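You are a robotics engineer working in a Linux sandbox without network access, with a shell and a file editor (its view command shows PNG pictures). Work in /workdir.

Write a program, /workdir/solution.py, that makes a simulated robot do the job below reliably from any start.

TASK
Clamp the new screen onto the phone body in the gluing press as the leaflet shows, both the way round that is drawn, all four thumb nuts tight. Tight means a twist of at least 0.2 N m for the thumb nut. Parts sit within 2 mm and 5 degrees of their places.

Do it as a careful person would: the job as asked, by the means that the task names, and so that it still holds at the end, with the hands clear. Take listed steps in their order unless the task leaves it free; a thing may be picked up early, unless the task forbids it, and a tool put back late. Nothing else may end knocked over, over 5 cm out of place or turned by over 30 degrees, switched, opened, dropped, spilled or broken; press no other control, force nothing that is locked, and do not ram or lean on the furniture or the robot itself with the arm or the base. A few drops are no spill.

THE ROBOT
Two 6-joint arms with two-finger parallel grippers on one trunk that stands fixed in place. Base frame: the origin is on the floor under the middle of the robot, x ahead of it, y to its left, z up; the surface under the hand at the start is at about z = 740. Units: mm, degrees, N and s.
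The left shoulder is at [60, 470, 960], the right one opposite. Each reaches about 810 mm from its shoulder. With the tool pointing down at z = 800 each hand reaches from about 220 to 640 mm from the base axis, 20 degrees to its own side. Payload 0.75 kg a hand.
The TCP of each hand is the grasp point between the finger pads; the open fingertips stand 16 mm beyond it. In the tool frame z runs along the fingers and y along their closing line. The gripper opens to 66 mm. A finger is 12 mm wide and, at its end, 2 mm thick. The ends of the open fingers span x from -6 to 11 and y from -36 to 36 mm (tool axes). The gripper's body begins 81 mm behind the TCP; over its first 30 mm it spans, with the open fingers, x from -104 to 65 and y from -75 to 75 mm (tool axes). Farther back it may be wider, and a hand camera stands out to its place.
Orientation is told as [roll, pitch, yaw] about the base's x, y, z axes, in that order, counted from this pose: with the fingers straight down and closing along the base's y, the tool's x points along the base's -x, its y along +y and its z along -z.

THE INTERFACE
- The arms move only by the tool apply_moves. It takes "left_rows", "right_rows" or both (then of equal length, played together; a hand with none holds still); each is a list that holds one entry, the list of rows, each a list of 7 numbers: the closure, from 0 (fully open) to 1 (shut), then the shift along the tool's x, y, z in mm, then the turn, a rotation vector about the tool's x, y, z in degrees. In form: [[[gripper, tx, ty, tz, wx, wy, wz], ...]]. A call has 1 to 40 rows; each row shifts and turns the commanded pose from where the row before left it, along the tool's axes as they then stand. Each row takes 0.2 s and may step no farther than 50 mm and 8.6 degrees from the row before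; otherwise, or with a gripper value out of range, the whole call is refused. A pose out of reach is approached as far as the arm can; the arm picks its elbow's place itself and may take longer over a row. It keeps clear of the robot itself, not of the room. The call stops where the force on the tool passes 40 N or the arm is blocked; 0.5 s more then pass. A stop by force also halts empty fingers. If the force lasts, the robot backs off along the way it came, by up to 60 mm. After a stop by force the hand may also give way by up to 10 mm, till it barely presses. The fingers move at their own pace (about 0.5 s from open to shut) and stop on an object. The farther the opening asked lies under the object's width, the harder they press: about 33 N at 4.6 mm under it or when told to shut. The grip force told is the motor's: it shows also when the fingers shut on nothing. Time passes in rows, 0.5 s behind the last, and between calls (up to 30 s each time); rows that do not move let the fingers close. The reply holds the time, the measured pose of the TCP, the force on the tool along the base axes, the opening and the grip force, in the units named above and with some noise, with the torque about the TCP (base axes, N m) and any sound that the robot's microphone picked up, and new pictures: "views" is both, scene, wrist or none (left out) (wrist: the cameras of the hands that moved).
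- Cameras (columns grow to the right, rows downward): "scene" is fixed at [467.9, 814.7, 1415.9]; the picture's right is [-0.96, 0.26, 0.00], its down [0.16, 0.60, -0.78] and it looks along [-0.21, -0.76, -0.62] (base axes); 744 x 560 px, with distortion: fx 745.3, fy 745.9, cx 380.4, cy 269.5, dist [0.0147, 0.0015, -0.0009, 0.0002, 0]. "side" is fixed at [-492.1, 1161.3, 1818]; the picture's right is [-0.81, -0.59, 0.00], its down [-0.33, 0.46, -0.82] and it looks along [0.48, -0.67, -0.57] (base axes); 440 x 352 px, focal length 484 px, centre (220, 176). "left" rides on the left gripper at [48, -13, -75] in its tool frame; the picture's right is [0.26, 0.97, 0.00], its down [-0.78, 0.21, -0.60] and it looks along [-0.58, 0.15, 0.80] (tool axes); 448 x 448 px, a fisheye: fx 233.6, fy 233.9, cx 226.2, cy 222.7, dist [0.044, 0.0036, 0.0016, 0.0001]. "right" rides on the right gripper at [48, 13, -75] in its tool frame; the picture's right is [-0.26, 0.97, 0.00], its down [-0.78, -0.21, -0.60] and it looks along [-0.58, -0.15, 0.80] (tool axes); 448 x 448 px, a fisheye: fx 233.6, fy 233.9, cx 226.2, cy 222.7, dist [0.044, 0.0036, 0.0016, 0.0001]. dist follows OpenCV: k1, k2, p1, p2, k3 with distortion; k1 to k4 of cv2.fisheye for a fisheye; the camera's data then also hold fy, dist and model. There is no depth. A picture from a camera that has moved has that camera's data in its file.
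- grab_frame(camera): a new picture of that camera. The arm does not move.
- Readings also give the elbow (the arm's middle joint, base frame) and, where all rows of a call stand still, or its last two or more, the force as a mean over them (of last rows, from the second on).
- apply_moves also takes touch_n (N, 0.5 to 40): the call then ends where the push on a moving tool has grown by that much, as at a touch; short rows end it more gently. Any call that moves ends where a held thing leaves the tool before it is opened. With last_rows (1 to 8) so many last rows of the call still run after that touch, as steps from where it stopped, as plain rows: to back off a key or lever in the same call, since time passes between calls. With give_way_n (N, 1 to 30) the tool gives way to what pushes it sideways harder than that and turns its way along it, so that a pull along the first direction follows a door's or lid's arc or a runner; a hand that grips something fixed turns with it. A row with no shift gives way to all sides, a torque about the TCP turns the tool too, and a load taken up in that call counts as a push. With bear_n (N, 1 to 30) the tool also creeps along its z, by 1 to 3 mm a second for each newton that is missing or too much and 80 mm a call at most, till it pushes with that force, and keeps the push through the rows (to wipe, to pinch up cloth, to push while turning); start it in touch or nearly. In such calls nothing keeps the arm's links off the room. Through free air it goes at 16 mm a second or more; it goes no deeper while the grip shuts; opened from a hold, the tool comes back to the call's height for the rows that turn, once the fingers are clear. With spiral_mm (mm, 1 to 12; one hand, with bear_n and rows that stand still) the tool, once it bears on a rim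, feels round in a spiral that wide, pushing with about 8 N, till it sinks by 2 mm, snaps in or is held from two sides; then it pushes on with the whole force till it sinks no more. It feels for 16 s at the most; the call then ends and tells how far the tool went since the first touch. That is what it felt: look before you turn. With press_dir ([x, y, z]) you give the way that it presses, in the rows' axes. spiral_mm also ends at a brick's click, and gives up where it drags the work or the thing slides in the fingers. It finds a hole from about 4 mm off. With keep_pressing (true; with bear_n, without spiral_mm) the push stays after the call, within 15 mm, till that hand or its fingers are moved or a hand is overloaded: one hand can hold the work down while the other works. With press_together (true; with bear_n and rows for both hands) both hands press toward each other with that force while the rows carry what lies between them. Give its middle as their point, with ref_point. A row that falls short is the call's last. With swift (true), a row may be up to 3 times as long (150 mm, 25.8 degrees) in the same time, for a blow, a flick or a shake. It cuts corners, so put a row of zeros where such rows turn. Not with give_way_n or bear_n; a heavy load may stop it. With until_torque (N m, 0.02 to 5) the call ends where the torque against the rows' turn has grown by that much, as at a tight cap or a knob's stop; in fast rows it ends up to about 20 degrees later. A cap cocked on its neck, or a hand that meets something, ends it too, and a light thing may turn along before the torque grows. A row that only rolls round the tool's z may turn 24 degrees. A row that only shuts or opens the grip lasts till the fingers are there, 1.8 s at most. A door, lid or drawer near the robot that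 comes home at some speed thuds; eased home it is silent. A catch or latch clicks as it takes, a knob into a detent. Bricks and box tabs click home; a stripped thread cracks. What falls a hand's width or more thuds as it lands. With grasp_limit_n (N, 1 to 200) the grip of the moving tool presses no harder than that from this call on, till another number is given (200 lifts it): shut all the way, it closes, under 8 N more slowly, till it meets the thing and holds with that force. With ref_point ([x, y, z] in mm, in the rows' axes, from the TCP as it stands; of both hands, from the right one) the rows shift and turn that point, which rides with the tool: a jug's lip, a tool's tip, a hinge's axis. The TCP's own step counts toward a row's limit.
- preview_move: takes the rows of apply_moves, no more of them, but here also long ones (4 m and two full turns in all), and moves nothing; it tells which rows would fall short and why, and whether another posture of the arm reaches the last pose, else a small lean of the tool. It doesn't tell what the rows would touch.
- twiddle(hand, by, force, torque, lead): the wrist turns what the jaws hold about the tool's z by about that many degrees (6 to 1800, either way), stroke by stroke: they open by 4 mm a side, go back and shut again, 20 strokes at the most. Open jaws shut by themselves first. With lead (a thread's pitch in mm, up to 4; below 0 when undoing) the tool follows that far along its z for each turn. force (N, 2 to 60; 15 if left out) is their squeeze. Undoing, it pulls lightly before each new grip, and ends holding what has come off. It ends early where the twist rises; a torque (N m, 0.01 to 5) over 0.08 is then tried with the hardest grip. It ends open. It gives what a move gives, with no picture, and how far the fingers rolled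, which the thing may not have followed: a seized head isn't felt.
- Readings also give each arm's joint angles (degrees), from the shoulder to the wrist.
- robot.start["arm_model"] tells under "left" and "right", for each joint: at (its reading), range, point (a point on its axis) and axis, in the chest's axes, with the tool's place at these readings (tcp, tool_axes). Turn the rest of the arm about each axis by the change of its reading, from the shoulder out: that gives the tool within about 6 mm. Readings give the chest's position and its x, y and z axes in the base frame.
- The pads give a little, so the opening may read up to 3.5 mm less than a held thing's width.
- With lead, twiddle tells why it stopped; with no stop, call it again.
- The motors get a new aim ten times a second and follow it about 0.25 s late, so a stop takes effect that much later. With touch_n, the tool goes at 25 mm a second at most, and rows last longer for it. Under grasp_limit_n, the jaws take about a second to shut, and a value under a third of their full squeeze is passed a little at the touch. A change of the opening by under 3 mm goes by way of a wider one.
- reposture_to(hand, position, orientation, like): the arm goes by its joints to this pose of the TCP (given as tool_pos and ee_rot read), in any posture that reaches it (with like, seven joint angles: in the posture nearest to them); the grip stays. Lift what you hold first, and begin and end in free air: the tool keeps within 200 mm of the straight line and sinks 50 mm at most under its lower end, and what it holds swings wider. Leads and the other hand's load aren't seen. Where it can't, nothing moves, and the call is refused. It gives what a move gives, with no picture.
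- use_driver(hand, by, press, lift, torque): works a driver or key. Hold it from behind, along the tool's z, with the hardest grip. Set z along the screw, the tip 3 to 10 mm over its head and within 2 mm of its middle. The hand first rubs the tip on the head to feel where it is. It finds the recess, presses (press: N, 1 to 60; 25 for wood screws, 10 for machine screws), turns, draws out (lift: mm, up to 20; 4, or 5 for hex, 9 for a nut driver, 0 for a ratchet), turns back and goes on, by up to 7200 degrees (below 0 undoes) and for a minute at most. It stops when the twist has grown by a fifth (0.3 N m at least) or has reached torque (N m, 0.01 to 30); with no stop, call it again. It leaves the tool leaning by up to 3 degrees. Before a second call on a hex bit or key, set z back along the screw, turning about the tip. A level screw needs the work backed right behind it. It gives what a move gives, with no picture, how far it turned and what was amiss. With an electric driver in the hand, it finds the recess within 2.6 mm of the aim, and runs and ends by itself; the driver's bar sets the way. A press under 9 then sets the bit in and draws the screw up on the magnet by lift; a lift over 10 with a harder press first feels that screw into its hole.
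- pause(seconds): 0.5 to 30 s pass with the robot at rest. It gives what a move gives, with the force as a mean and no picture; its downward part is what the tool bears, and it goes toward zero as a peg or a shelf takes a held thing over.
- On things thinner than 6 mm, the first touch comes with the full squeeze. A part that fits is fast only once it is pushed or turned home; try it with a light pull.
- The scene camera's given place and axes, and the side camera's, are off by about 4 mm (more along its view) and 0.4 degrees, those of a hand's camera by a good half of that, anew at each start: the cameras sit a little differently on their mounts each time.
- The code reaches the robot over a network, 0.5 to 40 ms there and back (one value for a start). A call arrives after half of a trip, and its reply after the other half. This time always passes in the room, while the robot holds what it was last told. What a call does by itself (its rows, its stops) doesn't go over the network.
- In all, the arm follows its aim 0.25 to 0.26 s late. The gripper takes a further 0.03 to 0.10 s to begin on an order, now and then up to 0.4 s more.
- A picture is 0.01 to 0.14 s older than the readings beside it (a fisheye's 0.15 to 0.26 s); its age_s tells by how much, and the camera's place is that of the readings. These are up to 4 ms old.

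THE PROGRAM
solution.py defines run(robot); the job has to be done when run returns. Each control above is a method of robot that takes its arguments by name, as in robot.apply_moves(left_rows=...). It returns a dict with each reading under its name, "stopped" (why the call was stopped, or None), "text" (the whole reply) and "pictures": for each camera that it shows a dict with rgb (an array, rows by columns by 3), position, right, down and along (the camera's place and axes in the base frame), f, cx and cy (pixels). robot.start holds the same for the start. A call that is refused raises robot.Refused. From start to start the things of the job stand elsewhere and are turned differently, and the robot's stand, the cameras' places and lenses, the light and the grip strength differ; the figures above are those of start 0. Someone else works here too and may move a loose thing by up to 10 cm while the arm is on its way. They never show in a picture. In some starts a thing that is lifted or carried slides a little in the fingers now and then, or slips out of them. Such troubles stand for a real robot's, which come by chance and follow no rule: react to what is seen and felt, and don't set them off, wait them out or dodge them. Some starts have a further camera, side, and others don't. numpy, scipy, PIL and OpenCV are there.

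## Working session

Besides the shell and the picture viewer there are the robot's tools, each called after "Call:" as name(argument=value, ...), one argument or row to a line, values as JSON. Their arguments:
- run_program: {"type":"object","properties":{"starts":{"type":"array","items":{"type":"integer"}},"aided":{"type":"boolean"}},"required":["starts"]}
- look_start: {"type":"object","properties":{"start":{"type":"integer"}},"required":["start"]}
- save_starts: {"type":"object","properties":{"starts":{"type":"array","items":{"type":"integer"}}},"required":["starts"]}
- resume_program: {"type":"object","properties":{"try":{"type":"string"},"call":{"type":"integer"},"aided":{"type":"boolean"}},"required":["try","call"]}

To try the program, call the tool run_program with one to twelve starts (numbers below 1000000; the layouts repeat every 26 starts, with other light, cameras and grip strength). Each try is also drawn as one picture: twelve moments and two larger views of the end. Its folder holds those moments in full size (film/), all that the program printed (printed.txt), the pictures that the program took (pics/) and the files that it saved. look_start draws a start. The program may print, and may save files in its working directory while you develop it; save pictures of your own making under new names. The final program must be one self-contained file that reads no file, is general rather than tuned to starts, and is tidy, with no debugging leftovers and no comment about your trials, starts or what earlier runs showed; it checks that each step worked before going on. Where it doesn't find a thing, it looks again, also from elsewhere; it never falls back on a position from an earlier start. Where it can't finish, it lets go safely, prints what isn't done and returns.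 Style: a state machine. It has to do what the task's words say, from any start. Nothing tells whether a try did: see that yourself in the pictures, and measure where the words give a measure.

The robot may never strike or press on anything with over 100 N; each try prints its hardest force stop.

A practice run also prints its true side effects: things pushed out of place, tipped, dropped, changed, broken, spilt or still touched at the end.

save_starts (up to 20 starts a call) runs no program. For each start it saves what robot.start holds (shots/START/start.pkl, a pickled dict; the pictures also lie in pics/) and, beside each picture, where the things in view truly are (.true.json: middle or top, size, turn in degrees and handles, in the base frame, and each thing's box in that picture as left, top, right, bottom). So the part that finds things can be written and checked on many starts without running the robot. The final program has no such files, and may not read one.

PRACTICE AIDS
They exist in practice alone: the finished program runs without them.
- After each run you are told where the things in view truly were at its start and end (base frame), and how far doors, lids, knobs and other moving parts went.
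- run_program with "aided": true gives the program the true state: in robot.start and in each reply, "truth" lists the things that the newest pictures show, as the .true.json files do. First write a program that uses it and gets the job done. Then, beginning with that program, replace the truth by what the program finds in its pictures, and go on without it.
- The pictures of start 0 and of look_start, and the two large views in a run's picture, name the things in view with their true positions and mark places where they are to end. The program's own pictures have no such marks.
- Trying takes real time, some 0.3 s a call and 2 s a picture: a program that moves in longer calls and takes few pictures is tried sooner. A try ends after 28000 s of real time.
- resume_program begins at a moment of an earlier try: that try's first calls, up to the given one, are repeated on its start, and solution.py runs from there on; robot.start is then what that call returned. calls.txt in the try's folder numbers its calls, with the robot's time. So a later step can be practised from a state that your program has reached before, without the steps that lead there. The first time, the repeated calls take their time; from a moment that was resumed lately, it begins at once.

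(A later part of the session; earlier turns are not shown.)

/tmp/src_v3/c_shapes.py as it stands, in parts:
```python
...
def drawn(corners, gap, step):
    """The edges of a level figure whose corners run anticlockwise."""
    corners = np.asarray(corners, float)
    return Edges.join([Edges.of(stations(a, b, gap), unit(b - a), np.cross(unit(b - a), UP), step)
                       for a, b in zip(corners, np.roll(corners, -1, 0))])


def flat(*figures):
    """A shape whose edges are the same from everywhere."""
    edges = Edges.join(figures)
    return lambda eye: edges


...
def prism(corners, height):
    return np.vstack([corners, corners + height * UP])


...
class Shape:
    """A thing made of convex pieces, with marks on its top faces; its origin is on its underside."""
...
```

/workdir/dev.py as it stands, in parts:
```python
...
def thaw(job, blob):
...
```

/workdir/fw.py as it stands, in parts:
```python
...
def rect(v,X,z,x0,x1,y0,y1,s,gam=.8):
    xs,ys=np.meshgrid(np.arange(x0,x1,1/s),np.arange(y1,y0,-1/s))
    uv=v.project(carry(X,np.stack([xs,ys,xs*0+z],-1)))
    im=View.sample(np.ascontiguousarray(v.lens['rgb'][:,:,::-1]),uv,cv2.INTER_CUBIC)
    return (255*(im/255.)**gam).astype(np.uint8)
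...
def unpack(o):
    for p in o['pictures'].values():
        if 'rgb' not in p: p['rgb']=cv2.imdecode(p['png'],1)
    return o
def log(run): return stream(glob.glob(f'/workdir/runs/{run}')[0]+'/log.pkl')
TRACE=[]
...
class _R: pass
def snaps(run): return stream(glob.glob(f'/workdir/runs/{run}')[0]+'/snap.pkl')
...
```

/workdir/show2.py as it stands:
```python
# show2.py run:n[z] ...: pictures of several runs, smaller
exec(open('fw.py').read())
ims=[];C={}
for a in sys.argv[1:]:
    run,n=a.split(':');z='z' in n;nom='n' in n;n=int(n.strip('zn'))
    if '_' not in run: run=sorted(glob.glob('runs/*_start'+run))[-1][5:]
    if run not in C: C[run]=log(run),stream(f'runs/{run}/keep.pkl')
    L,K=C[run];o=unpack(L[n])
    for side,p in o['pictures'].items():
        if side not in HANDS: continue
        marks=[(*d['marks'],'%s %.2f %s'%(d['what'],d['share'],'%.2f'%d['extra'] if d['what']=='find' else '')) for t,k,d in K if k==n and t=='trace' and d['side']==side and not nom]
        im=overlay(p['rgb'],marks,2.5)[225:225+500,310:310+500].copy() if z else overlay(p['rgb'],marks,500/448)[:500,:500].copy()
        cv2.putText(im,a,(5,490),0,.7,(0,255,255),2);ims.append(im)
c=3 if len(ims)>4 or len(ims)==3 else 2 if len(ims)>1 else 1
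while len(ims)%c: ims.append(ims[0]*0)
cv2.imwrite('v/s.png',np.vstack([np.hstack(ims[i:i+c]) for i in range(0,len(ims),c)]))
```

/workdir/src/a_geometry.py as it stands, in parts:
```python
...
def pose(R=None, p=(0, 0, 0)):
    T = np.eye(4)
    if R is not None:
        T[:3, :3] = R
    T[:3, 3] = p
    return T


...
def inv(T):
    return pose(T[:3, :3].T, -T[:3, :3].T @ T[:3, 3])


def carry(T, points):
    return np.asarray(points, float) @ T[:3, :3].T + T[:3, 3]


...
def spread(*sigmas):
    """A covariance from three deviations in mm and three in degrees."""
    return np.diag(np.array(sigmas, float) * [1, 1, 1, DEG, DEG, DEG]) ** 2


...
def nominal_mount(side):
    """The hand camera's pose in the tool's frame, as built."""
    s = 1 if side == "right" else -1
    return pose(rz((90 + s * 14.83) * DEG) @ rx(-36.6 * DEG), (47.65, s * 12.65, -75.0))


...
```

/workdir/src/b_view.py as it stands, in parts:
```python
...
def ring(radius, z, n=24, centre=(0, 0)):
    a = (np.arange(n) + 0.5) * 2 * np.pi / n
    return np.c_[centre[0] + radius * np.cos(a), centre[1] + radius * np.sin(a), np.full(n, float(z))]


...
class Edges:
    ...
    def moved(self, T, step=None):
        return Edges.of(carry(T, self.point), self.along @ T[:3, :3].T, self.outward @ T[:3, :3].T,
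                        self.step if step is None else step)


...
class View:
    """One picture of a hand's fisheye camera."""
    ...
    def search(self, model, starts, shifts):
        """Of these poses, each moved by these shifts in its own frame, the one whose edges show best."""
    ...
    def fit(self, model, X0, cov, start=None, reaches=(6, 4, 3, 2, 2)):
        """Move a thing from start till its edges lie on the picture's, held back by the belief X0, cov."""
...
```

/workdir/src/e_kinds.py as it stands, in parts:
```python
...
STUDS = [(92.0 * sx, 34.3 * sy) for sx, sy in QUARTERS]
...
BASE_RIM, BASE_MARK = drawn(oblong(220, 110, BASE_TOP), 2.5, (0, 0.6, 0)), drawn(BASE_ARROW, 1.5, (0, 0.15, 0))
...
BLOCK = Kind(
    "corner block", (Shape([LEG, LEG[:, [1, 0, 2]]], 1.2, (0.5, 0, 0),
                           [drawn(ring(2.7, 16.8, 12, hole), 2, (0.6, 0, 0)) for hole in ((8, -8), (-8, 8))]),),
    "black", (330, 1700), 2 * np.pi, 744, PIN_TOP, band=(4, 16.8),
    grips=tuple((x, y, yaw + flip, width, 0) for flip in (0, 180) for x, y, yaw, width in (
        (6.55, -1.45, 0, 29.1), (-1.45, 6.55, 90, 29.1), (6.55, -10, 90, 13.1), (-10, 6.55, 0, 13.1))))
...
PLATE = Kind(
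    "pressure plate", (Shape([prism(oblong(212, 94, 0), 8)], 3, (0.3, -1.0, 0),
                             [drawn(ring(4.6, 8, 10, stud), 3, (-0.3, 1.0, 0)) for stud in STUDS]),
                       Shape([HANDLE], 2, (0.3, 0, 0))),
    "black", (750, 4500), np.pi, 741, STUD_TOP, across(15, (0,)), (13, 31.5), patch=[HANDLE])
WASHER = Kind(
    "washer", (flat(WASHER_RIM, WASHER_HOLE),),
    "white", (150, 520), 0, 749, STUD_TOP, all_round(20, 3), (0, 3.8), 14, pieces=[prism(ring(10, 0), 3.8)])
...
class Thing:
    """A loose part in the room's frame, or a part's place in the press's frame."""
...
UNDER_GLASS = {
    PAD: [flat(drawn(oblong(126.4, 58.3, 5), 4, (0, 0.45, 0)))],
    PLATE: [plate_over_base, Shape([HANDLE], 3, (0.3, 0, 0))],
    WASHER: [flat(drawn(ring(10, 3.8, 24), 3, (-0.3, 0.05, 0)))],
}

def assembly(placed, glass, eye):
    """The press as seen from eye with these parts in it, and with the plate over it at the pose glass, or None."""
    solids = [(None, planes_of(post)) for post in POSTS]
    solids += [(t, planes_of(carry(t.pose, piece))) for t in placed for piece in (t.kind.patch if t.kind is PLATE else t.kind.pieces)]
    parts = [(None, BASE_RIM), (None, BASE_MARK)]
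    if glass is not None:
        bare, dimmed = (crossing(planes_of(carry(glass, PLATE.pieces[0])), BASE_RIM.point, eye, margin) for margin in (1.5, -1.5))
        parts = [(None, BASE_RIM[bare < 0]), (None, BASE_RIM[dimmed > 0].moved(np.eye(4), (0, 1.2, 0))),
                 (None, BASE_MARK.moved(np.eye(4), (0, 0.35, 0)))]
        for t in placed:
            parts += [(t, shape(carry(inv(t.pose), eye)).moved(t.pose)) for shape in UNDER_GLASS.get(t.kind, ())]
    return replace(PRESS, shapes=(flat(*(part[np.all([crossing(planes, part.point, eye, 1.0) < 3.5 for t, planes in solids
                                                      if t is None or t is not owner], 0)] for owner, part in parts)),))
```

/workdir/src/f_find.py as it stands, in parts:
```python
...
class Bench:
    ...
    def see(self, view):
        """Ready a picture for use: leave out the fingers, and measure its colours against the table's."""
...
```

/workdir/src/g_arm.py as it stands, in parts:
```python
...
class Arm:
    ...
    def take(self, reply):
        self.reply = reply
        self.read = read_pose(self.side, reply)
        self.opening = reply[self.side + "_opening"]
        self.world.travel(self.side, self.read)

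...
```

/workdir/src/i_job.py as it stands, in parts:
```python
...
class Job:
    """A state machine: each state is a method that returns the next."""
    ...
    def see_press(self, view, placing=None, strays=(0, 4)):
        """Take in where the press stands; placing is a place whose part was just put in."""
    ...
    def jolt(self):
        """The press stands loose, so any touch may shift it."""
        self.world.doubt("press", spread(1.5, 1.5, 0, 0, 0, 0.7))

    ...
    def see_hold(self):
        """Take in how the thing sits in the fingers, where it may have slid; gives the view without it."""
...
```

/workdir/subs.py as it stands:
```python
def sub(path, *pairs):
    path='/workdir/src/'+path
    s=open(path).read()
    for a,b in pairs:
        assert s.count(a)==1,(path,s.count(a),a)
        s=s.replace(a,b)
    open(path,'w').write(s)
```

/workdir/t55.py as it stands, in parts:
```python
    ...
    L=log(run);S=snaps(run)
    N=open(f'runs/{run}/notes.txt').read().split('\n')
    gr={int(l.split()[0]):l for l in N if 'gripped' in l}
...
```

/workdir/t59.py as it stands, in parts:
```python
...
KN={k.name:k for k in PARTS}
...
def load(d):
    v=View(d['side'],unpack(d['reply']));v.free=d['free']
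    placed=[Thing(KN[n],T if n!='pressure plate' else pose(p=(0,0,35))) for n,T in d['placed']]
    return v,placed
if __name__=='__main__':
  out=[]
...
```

View /workdir/v/s.png

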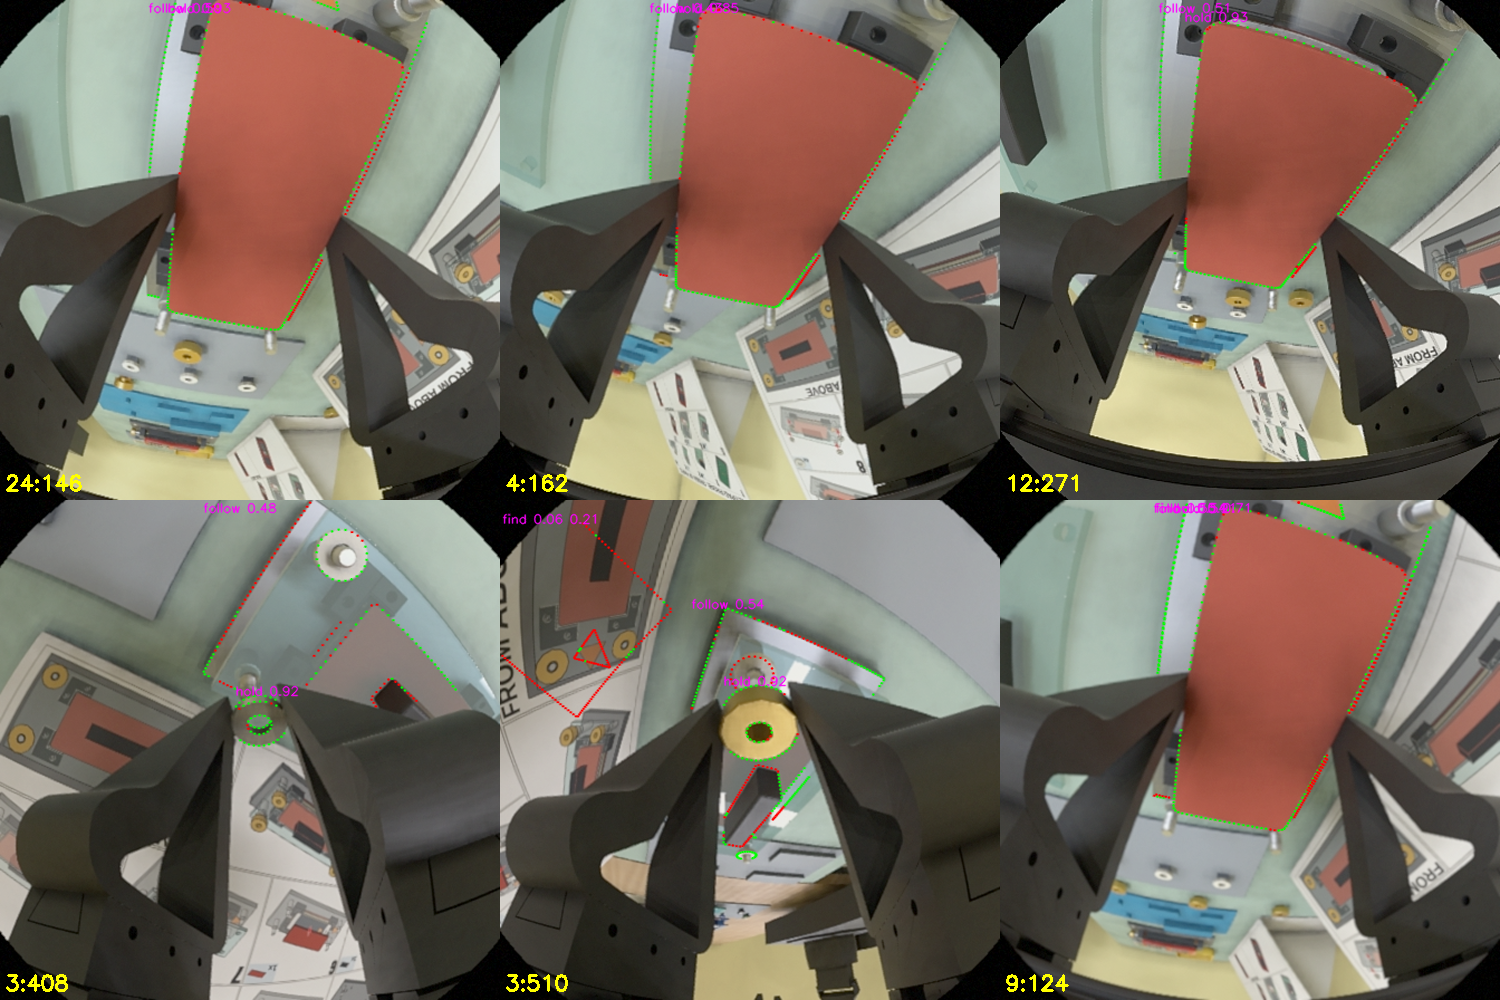

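```bash
cd /workdir && awk '$1>=510 && $1<=536' runs/018_start3/notes.txt | grep -v "aim [0-9]" | cut -c1-120; python show2.py 3:512z 3:513z 3:513zn 3:521z 3:529z 3:529zn
```

```text
510 884s    hold thumb nut 0.92 46 [-0.27  0.02  0.76  0.34 -1.33  0.01]
510 884s    follow press 0.54 119 [0.55 0.92 0.77 0.26 0.12 0.1 ]
510 884s STATE seek_press
511 891s    hold thumb nut 0.94 48 [ 0.14 -0.12 -0.99 -0.71  2.61 -0.01]
511 891s    follow press 0.90 135 [ 1.14 -1.5  -0.99 -0.25 -0.24  0.12]
511 891s STATE insert
512 897s    hold thumb nut 0.90 46 [-0.26  0.08  0.98  0.55 -2.18  0.02]
512 897s    follow press 0.55 124 [ 0.07  1.3   1.08  0.24  0.23 -0.01]
513 899s    hold thumb nut 0.90 46 [ 0.05  0.01 -0.02  0.02 -0.12  0.01]
513 899s    follow press 0.54 107 [ 0.23  0.25 -0.37  0.08 -0.08 -0.04]
515 902s    lower: left 8.5 pushed 0.0 [-0.91 -0.28]
516 903s    lower: left 6.1 pushed 1.6 [-2.01 -0.99]
517 904s    lower: left 6.1 pushed 5.5 [-2.14 -1.01]
518 905s    lower: left 6.1 pushed 9.5 [-2.29 -1.17]
519 910s    first stroke 24 [-0.31  1.13 -0.36] 0.04
520 911s    pulled up 5.13 25.80
520 911s    not in [  2.71   0.77  -5.48   1.5    1.02 172.19]
522 919s    hold thumb nut 0.73 36 [-1.22 -0.12 -0.45  0.51 -1.95 -0.01]
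522 919s    follow press 0.50 101 [ 1.28 -1.13  0.04  0.17  0.04 -1.15]
524 922s    lower: left 7.2 pushed 0.0 [-1.03 -0.08]
525 923s    lower: left 7.4 pushed 4.2 [-1.59 -0.41]
526 924s    lower: left 7.7 pushed 8.5 [-1.66 -0.39]
527 929s    first stroke 23 [-6.44  3.59  2.67] 0.07
528 930s    pulled up 12.20 25.70
528 930s    not in [ -7.13   1.62  -9.53  -0.85  -0.91 172.3 ]
530 938s    hold thumb nut 0.80 39 [ 0.6  -0.08 -0.82 -0.15  0.74 -0.01]
530 938s    follow press 0.53 103 [ 1.37 -0.87  0.51  0.22  0.09 -1.21]
532 941s    lower: left 7.0 pushed 0.0 [ 0.09 -0.43]
533 942s    lower: left 6.8 pushed 3.8 [-0.13 -0.55]
534 943s    lower: left 6.6 pushed 7.6 [-0.23 -0.55]
535 948s    first stroke 24 [-7.36  6.02  1.43] 0.06
536 949s    pulled up 11.82 24.30
536 949s    not in [ -7.04   3.95 -10.39  -1.57  -0.7  172.56]
```

View /workdir/v/s.png

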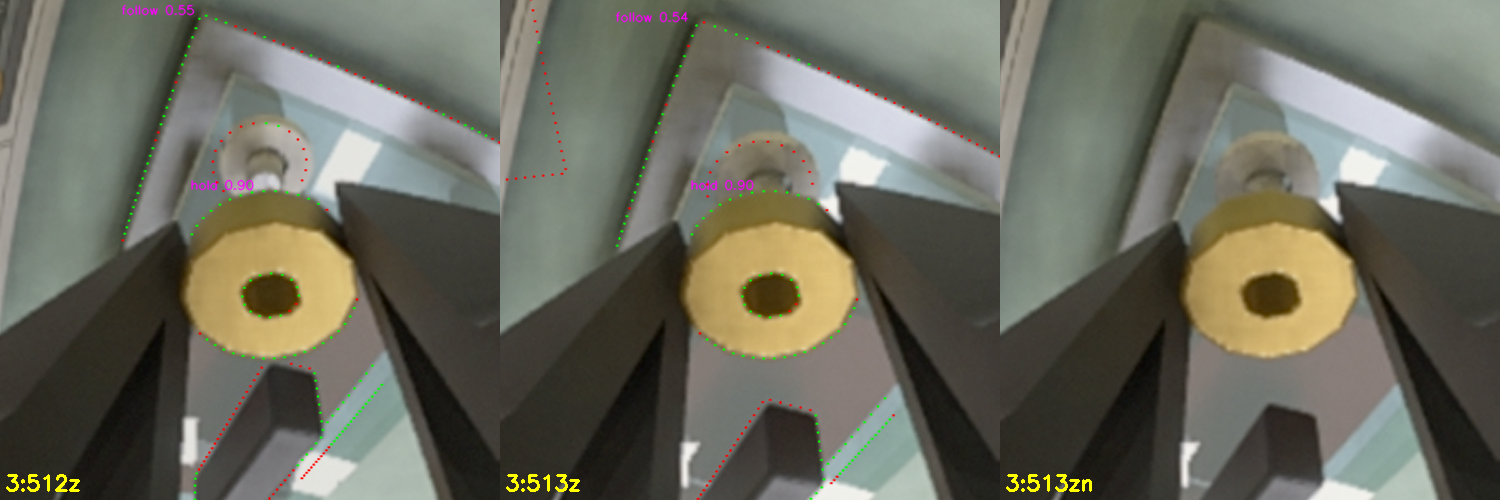

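```bash
cd /workdir && cat t57.py
```

```text
exec(open('fw.py').read())
# dataset: pictures with the plate on
D=[]
for run in sys.argv[1:]:
    L=log(run);K=stream(f'runs/{run}/keep.pkl');seen=set();last=None
    for t,n,d in K:
        if t!='trace' or d['what']!='follow' or d['kind']!='press' or n in seen: continue
        seen.add(n)
        J=job_at(run,n-1,None,L)
        placed=list(J.bench.placed.values())
        if not any(p.kind is PLATE for p in placed): continue
        v=J.bench.see(View(d['side'],unpack(L[n])))
        if any(np.abs(e['read']-v.read)[:3,3].max()<5 and np.abs(e['read']-v.read)[:3,:3].max()<.15 and e['run']==run and len(e['placed'])==len(placed) for e in D): continue
        hold=[e for tt,k,e in K if k==n and tt=='trace' and e['what']=='hold']
        if hold:
            kind={k.name:k for k in PARTS}[hold[0]['kind']]
            v=v.without(hold[0]['X'],kind.pieces)
        X0=d['X']@inv(motion(d['extra']))
        S0=J.world.expect(v,'press')[1]
        r={k:v_ for k,v_ in L[n].items() if k!='truth'};r['pictures']={k:{a:b for a,b in p.items() if a!='rgb'} for k,p in r['pictures'].items()}
        D.append(dict(run=run,n=n,side=d['side'],X=d['X'],X0=X0,S=S0,read=v.read,placed=[(p.kind.name,p.pose) for p in placed],share=d['share'],
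           reply=r,free=v.free,hold=hold[0]['kind'] if hold else None,cam=J.world.camera(v)))
    print(run,len(D))
pickle.dump(D,open('glass.pkl','wb'))
```

```bash
cd /workdir && python t57.py 018_start0 018_start2 018_start3 018_start5 018_start7 018_start12 018_start24 && cat > t65.py <<'EOF'
exec(open('t59.py').read().split("if __name__")[0])
rows=[];tiles=[]
for d in D:
    if d['hold']!='thumb nut': continue
    v,placed=load(d);X=d['X'];eye=inv(X)[:3,3]
    tcp=carry(inv(X)@inv(nominal_mount(d['side'])),np.zeros(3));stud=np.array(min(STUDS,key=lambda s:np.hypot(*(s-tcp[:2]))))
    if np.hypot(*(stud-tcp[:2]))>15: continue
    im=rect(v,X,46.8,stud[0]-16,stud[0]+16,stud[1]-16,stud[1]+16,4.6,.7).copy()
    cv2.circle(im,(74,74),46,(0,0,255),1,cv2.LINE_AA)
    cv2.putText(im,'%s:%d %.2f'%(d['run'][9:],d['n'],d['share']),(2,12),0,.4,(0,255,255))
    tiles.append(im[:146,:146])
while len(tiles)%10: tiles.append(tiles[0]*0)
cv2.imwrite('v/s.png',np.vstack([np.hstack(tiles[i:i+10]) for i in range(0,len(tiles),10)]))
EOF
python t65.py
```

```text
018_start0 52
018_start2 92
018_start3 140
018_start5 183
018_start7 234
018_start12 270
018_start24 302
```

View /workdir/v/s.png

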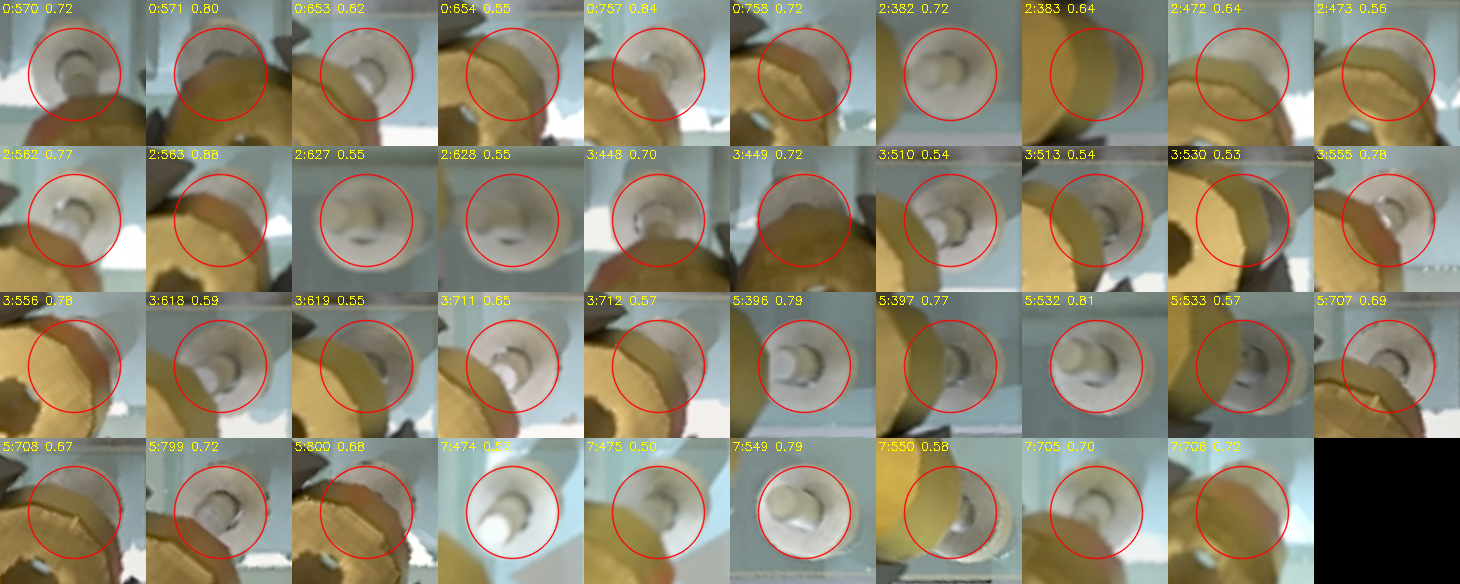

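```bash
cd /workdir && cat > t66.py <<'EOF'
exec(open('t59.py').read().split("if __name__")[0])
import collections
def load(d):
    v=View(d['side'],unpack(d['reply']));v.free=d['free']
    return v,[Thing(KN[n],T) for n,T in d['placed']]
P=[prism(ring(10,0),3.8)]
VAR={'rimL':flat(drawn(ring(10,3.8,24),3,(-.3,.05,0)))}
for st in ((0,.4,0),(-.1,.3,-.1),(-.2,.3,-.1),(0,.3,-.2),(-.1,.3,-.25),(-.3,.05,0)): VAR[st]=Shape(P,3,st)
R=collections.defaultdict(list)
for d in D:
    if not any(n=='washer' for n,_ in d['placed']): continue
    v,placed=load(d);eye=inv(d['X'])[:3,3]
    for name,sh in VAR.items():
        UNDER_GLASS[WASHER]=[sh]
        kind=assembly(placed,pose(p=(0,0,35)),eye)
        f=v.fit(kind,d['X0'],d['S']+spread(1.5,1.5,0,0,0,.7),d['X'],(4,3,2,2))
        if f.count<20: continue
        uv,agree,miss,E,n,tg,found=f.debug
        w=np.min([np.hypot(*(E.point[:,:2]-s).T) for s in STUDS],0)<10.5;w&=E.point[:,2]>42.5;w&=np.abs(np.abs(E.point[:,2]-43.0))<4
        R[name].append((f.share,agree[w].sum(),(found&~agree)[w].sum(),w.sum(),agree[~w].sum(),(~w).sum(),d['hold']=='thumb nut'))
    for p in d['reply']['pictures'].values(): p.pop('rgb')
for k,r in R.items():
    r=np.array(r)
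    for q in (r,r[r[:,6]>0]): print(k,len(q),'share %.3f washer agree %.2f wrong %.2f rest %.3f'%(q[:,0].mean(),q[:,1].sum()/q[:,3].sum(),q[:,2].sum()/q[:,3].sum(),q[:,4].sum()/q[:,5].sum()),end=' | ')
    print()
EOF
python t66.py
```

```text
rimL 285 share 0.740 washer agree 0.54 wrong 0.19 rest 0.759 | rimL 40 share 0.681 washer agree 0.41 wrong 0.11 rest 0.721 | 
(0, 0.4, 0) 285 share 0.746 washer agree 0.64 wrong 0.22 rest 0.757 | (0, 0.4, 0) 40 share 0.703 washer agree 0.62 wrong 0.23 rest 0.719 | 
(-0.1, 0.3, -0.1) 285 share 0.745 washer agree 0.63 wrong 0.24 rest 0.756 | (-0.1, 0.3, -0.1) 40 share 0.700 washer agree 0.61 wrong 0.25 rest 0.718 | 
(-0.2, 0.3, -0.1) 285 share 0.741 washer agree 0.59 wrong 0.27 rest 0.757 | (-0.2, 0.3, -0.1) 40 share 0.696 washer agree 0.56 wrong 0.28 rest 0.721 | 
(0, 0.3, -0.2) 285 share 0.742 washer agree 0.60 wrong 0.20 rest 0.757 | (0, 0.3, -0.2) 40 share 0.704 washer agree 0.63 wrong 0.23 rest 0.719 | 
(-0.1, 0.3, -0.25) 285 share 0.746 washer agree 0.64 wrong 0.22 rest 0.756 | (-0.1, 0.3, -0.25) 40 share 0.706 washer agree 0.65 wrong 0.24 rest 0.719 | 
(-0.3, 0.05, 0) 285 share 0.724 washer agree 0.42 wrong 0.22 rest 0.758 | (-0.3, 0.05, 0) 40 share 0.663 washer agree 0.31 wrong 0.14 rest 0.719 | 
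```

```bash
cd /workdir && awk '$1>=196 && $1<=370' runs/018_start0/notes.txt | grep -E "check |seated|hold|not in|in place|gripped" | cut -c1-120 | head -50; python show2.py 0:217 0:218 0:219 0:267 0:301 0:327
```

```text
199 364s    gripped 56.90 [0.09 0.34 0.95 0.02 0.03 0.11]
200 366s    hold screen 0.81 227 [-0.04 -0.02  0.84 -0.27 -0.1   0.06]
201 370s    hold screen 0.90 254 [-0.15 -0.05  0.11 -0.39  0.13  0.04]
202 372s    hold screen 0.94 265 [-0.01  0.02  0.01 -0.15 -0.05  0.01]
214 384s    seated [-0.35  1.56 -7.18  1.48  1.4  -0.03]
217 388s    check screen 0.99 298 [ 4.29  0.38  3.27  0.11 -1.52  1.3 ]
218 389s    check screen 0.97 254 [ 4.66  0.51  2.98  0.2  -1.63  1.35]
219 390s    check screen 0.99 300 [ 5.12  0.33  2.47  0.53 -1.42  1.44]
220 395s    in place? [0. 0.]
220 395s    check screen 0.89 254 [ 5.41  0.94  2.24  0.14 -1.39  1.58]
235 424s    gripped 57.40 [-1.46 -0.82  2.6   0.11  0.26  0.06]
236 425s    hold screen 0.94 266 [ 0.5  -0.01  1.14  0.15 -0.43 -0.14]
237 427s    hold screen 0.91 258 [ 0.   -0.01  0.03  0.04 -0.01 -0.01]
238 428s    hold screen 0.94 266 [-0.01 -0.    0.02  0.04  0.6   0.01]
250 440s    not in [-0.68  1.68 -3.92 -0.1  -0.31 -0.04]
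252 442s    hold screen 0.90 252 [-0.21  0.01  0.36  0.06  4.43  0.12]
264 454s    seated [ 0.45  0.31 -7.39 -2.45 -2.59  0.41]
267 457s    check screen 0.98 297 [-0.86  0.09  6.35  0.14  5.85 -0.42]
268 458s    check screen 0.96 288 [-0.84  0.03  6.24  0.19  5.9  -0.44]
269 460s    check screen 0.99 302 [-0.99  0.09  5.96  0.51  5.69 -0.47]
270 464s    in place? [0. 0.]
270 464s    check screen 0.97 284 [-1.21  0.87  5.37  0.09  4.49 -1.38]
283 490s    gripped 57.50 [ 1.45  1.31  3.81  0.61 -0.66  0.07]
284 492s    hold screen 0.87 239 [0.27 0.19 2.53 0.31 1.51 0.86]
285 493s    hold screen 0.87 241 [ 0.01  0.01  0.01  0.08  0.02 -0.  ]
286 494s    hold screen 0.89 244 [-0.04 -0.02 -0.3   0.11  1.14 -0.02]
298 506s    seated [ 0.61  0.06 -8.55 -0.68 -0.68  0.13]
301 509s    check screen 0.98 300 [ 0.28 -0.5   6.34  0.06  5.94 -0.53]
302 511s    check screen 0.88 251 [ 0.29 -0.43  6.22 -0.09  5.96 -0.48]
303 512s    check screen 0.98 296 [ 0.04 -0.78  5.79  0.54  5.76 -0.53]
304 517s    in place? [0. 0.]
304 517s    check screen 0.95 272 [ 0.2   0.22  5.65  0.04  4.36 -1.58]
310 536s    gripped 57.50 [ 0.27 -0.47  1.37  0.1  -0.2   0.31]
311 538s    hold screen 0.86 242 [-0.47  0.04  1.46 -0.06  0.61  0.33]
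312 539s    hold screen 0.88 247 [-0.    0.02 -0.   -0.08  0.03 -0.01]
313 540s    hold screen 0.89 250 [-0.1  -0.01 -0.68  0.11  2.81 -0.02]
324 551s    seated [-0.88  1.48 -7.5  -1.28 -1.48  0.29]
327 554s    check screen 0.99 301 [ 1.1   0.74  6.42 -0.06  5.92 -0.03]
328 555s    check screen 0.96 273 [ 1.04  0.67  6.53 -0.02  5.94  0.04]
329 556s    check screen 0.98 300 [ 0.92  0.51  5.78  0.41  5.62 -0.06]
330 561s    in place? [0. 0.]
330 561s    check screen 0.97 272 [ 1.13  1.58  5.24  0.2   4.41 -0.95]
354 690s    gripped 57.50 [ 0.86  1.4   1.87  0.5  -0.61  0.04]
355 692s    hold screen 0.87 244 [-0.27 -0.07  0.33  0.01  0.51  0.11]
356 693s    hold screen 0.88 248 [ 0.01  0.02 -0.01 -0.04  0.09  0.02]
357 694s    hold screen 0.90 254 [-0.02 -0.01 -0.01  0.01  0.27 -0.  ]
366 703s    seated [-0.44  1.51 -6.25 -0.46 -0.5   0.09]
369 707s    check screen 1.00 303 [-0.49 -0.32  0.9   0.18  0.56 -0.05]
```

View /workdir/v/s.png

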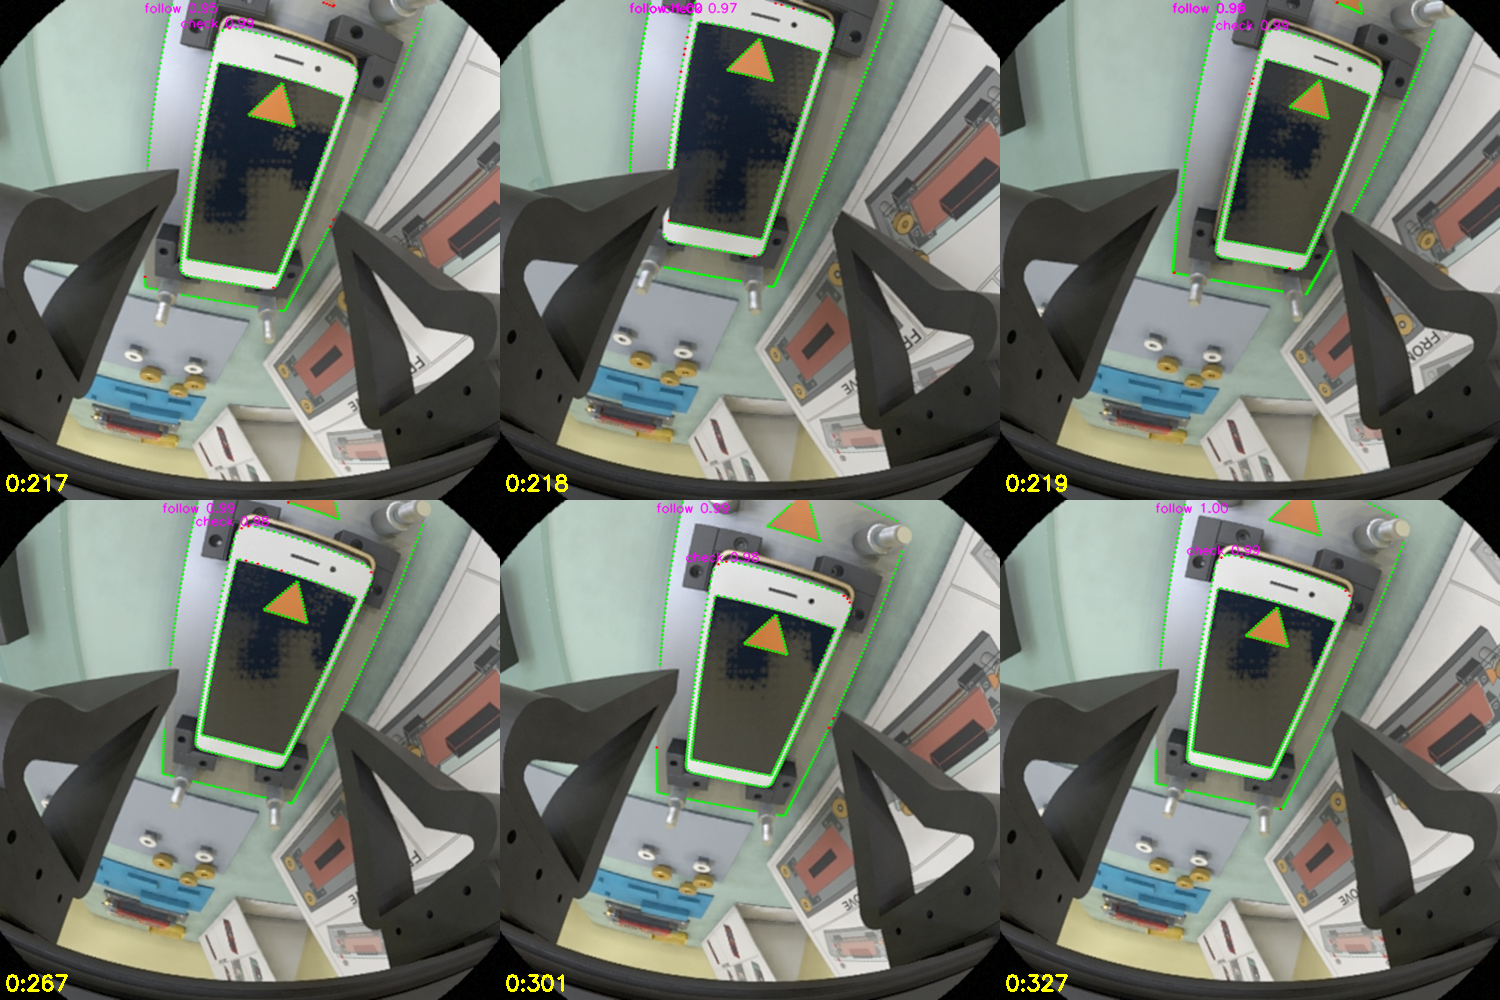

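```bash
cd /workdir && cat > seg.py <<'EOF'
# seg.py run a b: compact notes
import sys,glob,re
for arg in sys.argv[1:]:
    run,a,b=arg.split(':')
    if '_' not in run: run=sorted(glob.glob('runs/*_start'+run))[-1][5:]
    print('==',arg)
    for l in open(f'runs/{run}/notes.txt'):
        n=int(l.split()[0])
        if int(a)<=n<=int(b):
            l=re.sub(r'^(\d+) \d+s +',r'\1 ',l.rstrip());l=re.sub(r'(\d\.\d)\d',r'\1',l) if not re.search('hold|follow|check|tighten|turned',l) else l
            print(re.sub(r' +',' ',l).replace('[ ','[').replace(' ]',']')[:150])
EOF
python seg.py 0:202:217 4:234:245 20:214:223
```

```text
== 0:202:217
202 hold screen 0.94 265 [-0.01 0.02 0.01 -0.15 -0.05 0.01]
202 follow press 0.68 97 [5.75 3. 0.09 0.09 -0.08 -0.11]
202 aim 0 [4.0 -7.3 0. -0.6 -1.0 0.0] height 10.1
203 aim 1 [2.1 -3.9 0. 0.3 0.2 0.] height 3.4
204 aim 2 [1.4 -2.1 0. 0.5 0.5 -0.4] height 3.4
205 aim 3 [0.9 -0.2 0. 0.8 0.7 -0.2] height 4.7
205 lower: left 9.0 pushed 0.0 [-0.1 0.8]
206 lower: left 7.9 pushed 2.8 [0.1 2.4]
207 lower: left 7.7 pushed 6.7 [0.2 2.5]
208 lower: left 7.7 pushed 10.7 [0.2 2.5]
208 aim 0 [1.0 1.6 0. 1.3 1.1 -0.1] height 3.7
209 aim 1 [0.9 1.5 0. 1.4 1.1 -0.2] height 3.7
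210 aim 2 [0.9 1.4 0. 1.3 1.1 -0.2] height 3.6
211 aim 3 [0.8 1.2 0. 1.3 1.2 -0.1] height 3.6
212 aim 4 [0.8 1.1 0. 1.2 1.1 -0.1] height 3.6
213 aim 5 [0.7 1.0 0. 1.2 1.1 -0.0] height 3.6
214 aim 6 [0.5 0.6 -0. 1.2 1.1 -0.0] height 3.7
214 seated [-0.3 1.5 -7.1 1.4 1.4 -0.0]
217 STATE check
217 follow press 0.95 146 [-3.56 -1.74 1.89 0.16 0.17 0.1]
217 check screen 0.99 298 [4.29 0.38 3.27 0.11 -1.52 1.3]
== 4:234:245
234 hold silicone pad 0.77 106 [-0.05 -0.02 0.04 0.28 -0.08 -0.01]
234 follow press 0.77 75 [0.19 -0.25 -0.38 0.02 -0.04 0.06]
234 aim 0 [0.0 -0.2 0. -0.2 0.3 0.0] height 12.3
234 lower: left 16.3 pushed 0.0 [-2.6 1.6]
235 lower: left 9.2 pushed 0.0 [-0.3 -0.0]
236 lower: left 4.4 pushed 0.0 [0.0 -0.7]
237 lower: left 3.3 pushed 2.6 [-0.2 -0.2]
238 lower: left 3.0 pushed 5.7 [-0.3 -0.2]
239 lower: left 2.9 pushed 9.6 [-0.3 -0.3]
239 aim 0 [-0.5 -0.1 0. -0.0 -0.0 -0.1] height -1.1
239 seated [-0.3 -0.3 0.2 -0.1 -0.1 -0.1]
242 STATE check
242 follow press 1.00 154 [-1.69 0.32 0.35 -0.11 0.01 0.19]
242 check silicone pad 0.89 125 [2.64 1.23 0.31 -0.53 -0.93 0.31]
243 follow press 1.00 159 [-0.36 0.21 -0.21 0.02 0.01 0.01]
243 follow press 1.00 159 [-0.11 0.03 -0.06 -0.02 -0.02 -0.]
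243 check silicone pad 0.86 125 [2.75 1.3 0.14 -0.34 -0.92 0.3]
244 follow press 1.00 203 [-0.67 -0.72 -0.16 -0.15 0. -0.01]
244 follow press 1.00 203 [-0.03 -0.05 -0.02 0.01 -0. -0.]
244 check silicone pad 0.88 130 [3.42 1.31 -0.24 -0.26 -0.94 0.1]
244 STATE seek
245 follow press 0.72 112 [0.29 0.33 0.8 0.2 -0.11 0.25]
== 20:214:223
214 aim 2 [-1.0 1.3 0. 0.3 0.3 -0.2] height 6.0
215 aim 3 [0.0 0.4 0. 0.2 0.3 -0.0] height 4.4
215 lower: left 8.9 pushed 0.0 [-0.9 1.4]
216 lower: left 4.7 pushed 0.0 [0.4 0.4]
217 lower: left 4.3 pushed 3.6 [0.1 0.6]
218 lower: left 4.2 pushed 7.3 [-0.0 0.7]
218 aim 0 [0.0 0.6 0. 0.2 0.3 0.0] height 0.2
218 seated [-0.0 0.7 -0.4 0.2 0.3 0.0]
221 STATE check
221 follow press 0.97 245 [0.05 0.13 1.15 0.12 -0.1 0.11]
221 check silicone pad 0.72 108 [1.98 1.06 0.63 -0.39 -0.71 -0.17]
222 follow press 0.76 187 [-1.21 0.3 -1.94 -0.14 0.48 0.1]
222 follow press 0.84 208 [-0.16 -0.01 -0.73 -0.04 0.05 0.08]
222 check silicone pad 0.69 95 [1.45 0.59 -0.34 -0.15 -0.67 0.02]
223 follow press 0.98 265 [1.32 0.03 1.2 -0.16 -0.42 -0.15]
223 follow press 0.96 260 [0.05 0.02 0.3 0.05 -0.09 -0.02]
223 check silicone pad 0.58 89 [1.18 1.29 1.99 0.12 -0.78 -0.05]
223 STATE seek
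```

```bash
cd /workdir && for k in screen "silicone pad" "phone body" "pressure plate"; do echo $k; for f in runs/018*/notes.txt; do grep -B4 "check $k" $f | grep -E "seated|check $k" | awk -v f=${f:14:2} '/seated/{s=$0; sub(/.*seated/,"",s); next} s{c=$0; sub(/.*check [a-z ]*/,"",c); print f, s, c; s=""}' | sed -E 's/ +/ /g; s/(\.[0-9])[0-9]/\1/g'; done; done
```

```text
screen
0/ [-0.3 1.5 -7.1 1.4 1.4 -0.0] 0.9 298 [ 4.2 0.3 3.2 0.1 -1.5 1.3 ]
0/ [ 0.4 0.3 -7.3 -2.4 -2.5 0.4] 0.9 297 [-0.8 0.0 6.3 0.1 5.8 -0.4]
0/ [ 0.6 0.0 -8.5 -0.6 -0.6 0.1] 0.9 300 [ 0.2 -0.5 6.3 0.0 5.9 -0.5]
0/ [-0.8 1.4 -7.5 -1.2 -1.4 0.2] 0.9 301 [ 1.1 0.7 6.4 -0.0 5.9 -0.0]
0/ [-0.4 1.5 -6.2 -0.4 -0.5 0.0] 1.0 303 [-0.4 -0.3 0.9 0.1 0.5 -0.0]
12 [-0.6 -0.2 -2.5 -0.2 -0.1 -0.2] 0.9 289 [ 0. -0.2 0.7 -0.4 0.3 0.0]
16 [ 0.0 -0.9 -1.6 -0.1 -0.3 0.0] 0.8 250 [-0.3 -0.0 0.4 -0.4 -0.0 0.0]
2/ [-0.5 0.8 -4.0 0.3 0.1 0.1 ] 0.9 301 [ 0.2 -0.0 0.6 0.0 0.4 -0.3]
20 [-0.8 0.6 -2.4 0.2 -0.3 -0.4] 0.9 221 [ 0.8 0.5 0.7 -0.0 0.3 0.1]
24 [ 0.0 -0.2 -2.6 -0.0 -0.1 -0.1 ] 0.9 299 [-0.0 0.2 0.7 0.2 0.6 -0.1]
3/ [ 0.5 -0.8 -1.0 -0.1 -0.0 0.2 ] 0.9 299 [-0.5 -0.7 0.8 0.2 0.5 -0.2]
4/ [-0.5 0.5 -5.8 0.3 0.3 -0.0] 0.9 303 [-1.8 -0.9 1.5 0.0 0.3 0.1]
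5/ [-0.3 -0.5 -3.1 -0.1 -0.5 -0.0] 0.9 301 [-0.8 0.5 1.1 -0.1 0.5 0.1]
7/ [-0.3 0.2 -4.3 0.1 -0.1 -0.1] 0.9 274 [0.6 0.2 0.8 0.0 0.6 0.0]
9/ [ 0.4 0.5 -3.7 -0.0 -0.3 -0.0] 0.8 268 [ 0.8 -0.4 0.4 -0.9 0.0 0.0]
silicone pad
0/ [-0.1 0.1 -3.0 -0.0 0.0 -0.1] 0.8 121 [ 0.8 0. -0.1 -0.4 -0.1 0.1]
0/ [-0.1 0.7 -0.6 -0.0 -0.2 0.2] 0.8 121 [ 1.4 0.4 -0.4 0.2 -0.0 -0.3]
12 [-1.2 0.3 -3.7 0.4 -0.5 -0.3] 0.7 107 [ 1.2 0.7 0.0 0.3 0.0 -0.1]
12 [-0.8 0.0 -1.3 0.4 -0.1 -0.4] 0.7 105 [ 0.2 0.7 -0.4 0.3 0.0 0.4]
16 [ 0.7 -0.8 -1.8 -0.2 -0.2 -0.0] 0.7 112 [-0.8 -0.5 -0.1 -0.4 -0.3 -0.0]
16 [-0.8 0. -1.4 0.0 -0.2 0.0] 0.7 107 [ 0.4 0.3 0.3 0.0 0.3 -0.2]
2/ [ 0.1 -0.3 -2.3 -0.1 -0.2 0.0] 0.7 117 [ 0.2 0.1 -0.1 -0.2 -0.1 0.1 ]
2/ [-0.5 -0.3 -0.7 -0.3 -0.3 0.1] 0.7 110 [-0.3 1.2 -0.4 -0.1 -0.1 0.0]
20 [-1.3 1.3 -2.8 0.5 -0.6 -0.2] 0.7 102 [ 0.8 0.7 0.1 -0.2 -0.1 0.2]
20 [-0.0 0.7 -0.4 0.2 0.3 0.0] 0.7 108 [ 1.9 1.0 0.6 -0.3 -0.7 -0.1]
24 [ 0.9 0.0 -0.2 -0.0 -0.1 -0.1] 0.7 109 [-0.5 -1. 0.2 -0.8 -0.0 0.0]
24 [-0.8 0.4 -1.8 -0.0 -0.0 -0.3] 0.7 106 [-0.7 -1.0 0.1 -0.1 -0.8 0.2]
3/ [-0.8 1.1 -0.9 0.0 0.1 0.2 ] 0.7 117 [ 0.9 0.8 0.2 -0.4 -0.0 0.0]
3/ [ 0.2 -0.2 -0.5 -0.0 -0.2 -0.4] 0.7 108 [ 0.4 -0.4 -0.4 -0.2 0.0 0.0]
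4/ [-1.4 0.3 -3.0 0.2 0.2 -0.2] 0.8 125 [ 0.8 0.9 0.1 -1.0 0.0 0.0]
4/ [-0.3 -0.3 0.2 -0.1 -0.1 -0.1] 0.8 125 [ 2.6 1.2 0.3 -0.5 -0.9 0.3]
5/ [ 0.0 0.7 -2.5 0.4 -0.0 -0.0] 0.7 114 [-0.6 -0.5 0.2 -0.3 -0.1 -0.3]
5/ [-0.6 0.8 -2.8 -0.0 -0.1 0.0] 0.7 106 [ 1.3 1.3 0.4 0.0 -0.2 0.0]
7/ [-1.3 1.0 -1.5 0.2 0.3 0.0] 0.8 121 [ 1.4 0.7 -0.2 -0.2 -0.2 0.1]
7/ [-0.8 0.1 -2.3 -0.0 0.0 0.0] 0.7 107 [ 0.2 0.4 -0.1 -0.1 -0.2 0.0]
9/ [ 0.5 -0.7 -3.7 -0.2 0.0 -0.1] 0.7 106 [-0.5 -0.9 -0.2 -0.3 -0.2 -0.1]
phone body
0/ [ 1.4 -0.5 -3.2 -0.3 -0.3 -0.0] 0.7 262 [-0.4 -1.1 0.4 0.4 0.6 0.0]
12 [-0.6 1.0 -0.9 0.3 -0.0 -0.2] 0.6 231 [ 1.1 0.3 0.5 -0.6 0.0 0.1]
16 [ 1.0 -0.0 -0.9 0.1 -0.0 -0.0] 0.7 251 [ 0.3 -0.5 0.3 0.6 -0.7 0.0]
2/ [-0.4 -0.0 -1.3 0.0 -0.0 0.1] 0.6 223 [ 0.3 0.4 0.4 -0.0 -0.4 -0.0]
20 [-1.0 0.8 -2.0 0.4 0.0 -0.0] 0.7 265 [-0.0 0.8 0.7 -0.1 0.5 0.1]
24 [ 0.4 -0.5 -1.3 -0.0 0.0 0.0] 0.7 248 [-0.5 -0.3 0.6 0.4 0.6 -0.0]
3/ [-0.7 -0.1 -0.4 -0.0 0.2 -0.0] 0.7 262 [0.2 0.7 0.6 0.3 0.6 0.0]
4/ [-0.4 1.7 -0.7 0.4 -0.0 -0.0] 0.7 240 [ 1.4 0.3 0.5 -0.4 -0.1 0.0]
5/ [-0.0 1.1 -2.8 0.5 -0.0 -0.0] 0.7 239 [ 1.1 0.1 0.6 -0.5 -0.0 0.4]
7/ [ 1.1 -0. -1.2 -0.1 -0.0 -0.0] 0.7 248 [-0.4 -1.1 0.5 0.1 0.6 0.0]
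9/ [ 0.8 -0.3 -1.3 -0.1 -0.0 -0.2] 0.7 252 [-0.1 -0.6 0.1 0.2 0.5 0.5]
pressure plate
0/ [ 0.7 -0.1 -0.6 -0.1 -0.2 0.0] 0.6 141 [ 0.3 0.2 0.2 0.7 -0.2 0.1]
12 [ 0.2 1.3 -1.5 -0.1 0.0 -0.0] 0.8 180 [ 1.7 -0.7 1.7 -0.4 -0.3 -0.0]
2/ [ 0.6 0.2 -0.7 -0.0 -0.0 0.1] 0.8 167 [ 0.1 -0.2 1.7 0.2 0.6 0.3]
24 [-0.1 0.4 -0.7 -0.0 -0.2 0.3] 0.8 181 [-0.0 0.0 1.4 0.5 0.5 0.1]
3/ [-0.0 -0.1 -0.6 0.0 0.0 -0.0] 0.8 165 [-0.1 -0.2 1.0 -0.0 0.4 0.1]
5/ [ 0.6 -1.1 -0.8 -0.1 -0.2 0.0] 0.7 156 [-1.1 -0.8 1.2 -0.2 0.2 0.3]
7/ [ 0.1 -0.4 -0.4 -0.3 -0.1 -0.0] 0.7 162 [ 0.0 0.5 -0.3 0.8 0.4 -0.0]
```

```bash
cd /workdir && python - <<'EOF'
from subs import sub
sub('e_kinds.py',
('''    WASHER: [flat(drawn(ring(10, 3.8, 24), 3, (-0.3, 0.05, 0)))],
''','''    WASHER: [Shape(WASHER.pieces, 3, (-0.1, 0.3, -0.25))],
'''),
('''    parts = [(None, BASE_RIM), (None, BASE_MARK)]
    if glass is not None:''','''    parts = [(None, BASE_RIM), (None, BASE_MARK)]
    if glass is None:
        parts += [(t, BLOCK(carry(inv(t.pose), eye))[::BSTEP].moved(t.pose)) for t in placed if t.kind is BLOCK and BSTEP<9]
    else:'''))
EOF
cat > t67.py <<'EOF'
# replay of insertions: how far the press is from where it was believed when the hand has let go
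exec(open('fw.py').read())
import collections
R=collections.defaultdict(list)
for run in sorted(glob.glob('runs/018*')):
    run=run[5:];L=log(run);S=snaps(run)
    for i,(n,st,blob) in enumerate(S[:-1]):
        if st!='insert' or S[i+1][1]!='check': continue
        m=S[i+1][0]
        for BSTEP in (9,2,1):
            r=_R();r.start=unpack(L[0]);J=Job(r);thaw(J,blob)
            kind=J.plan.thing.kind
            if kind.small or kind is PLATE: break
            sh=[]
            for k in range(n+1,m+1):
                o=unpack(L[k]);J.arm.take(o)
                if J.arm.side in o['pictures']:
                    TRACE.clear()
                    if k<m: J.see_press(J.see_hold());sh.append(TRACE[1][2])
                    else:
                        J.hold=None;J.jolt();J.see_press(J.see());e=TRACE[0][4]
                        R[BSTEP].append((run[9:],kind.name,e[:3]*1,sh,TRACE[0][2]))
for b,r in R.items():
    e=np.array([x[2] for x in r]);print(b,len(r),'rms',np.sqrt((e**2).mean(0)),'share',np.percentile(sum([x[3] for x in r],[]),[5,25,50]))
    print('   ',[(x[0],x[1][-3:],x[2].round(1).tolist()) for x in r if np.hypot(*x[2][:2])>1.3])
EOF
python t67.py
```

```text
9 47 rms [0.8  0.49 0.98] share [0.75 0.93 0.98]
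    [('0', 'een', [-3.6, -1.7, 1.9]), ('16', 'pad', [0.9, 1.2, 1.8]), ('4', 'een', [2.6, 1.9, 3.8]), ('4', 'pad', [-1.7, 0.3, 0.3]), ('5', 'pad', [1.3, 0.4, 1.9])]
2 47 rms [0.44 0.35 0.97] share [0.55 0.64 0.71]
    [('20', 'een', [1.5, -0.1, 0.7]), ('4', 'een', [1.5, 1.4, 3.2])]
1 47 rms [0.33 0.36 1.24] share [0.56 0.62 0.67]
    [('20', 'een', [1.4, -0.1, 0.7])]
```

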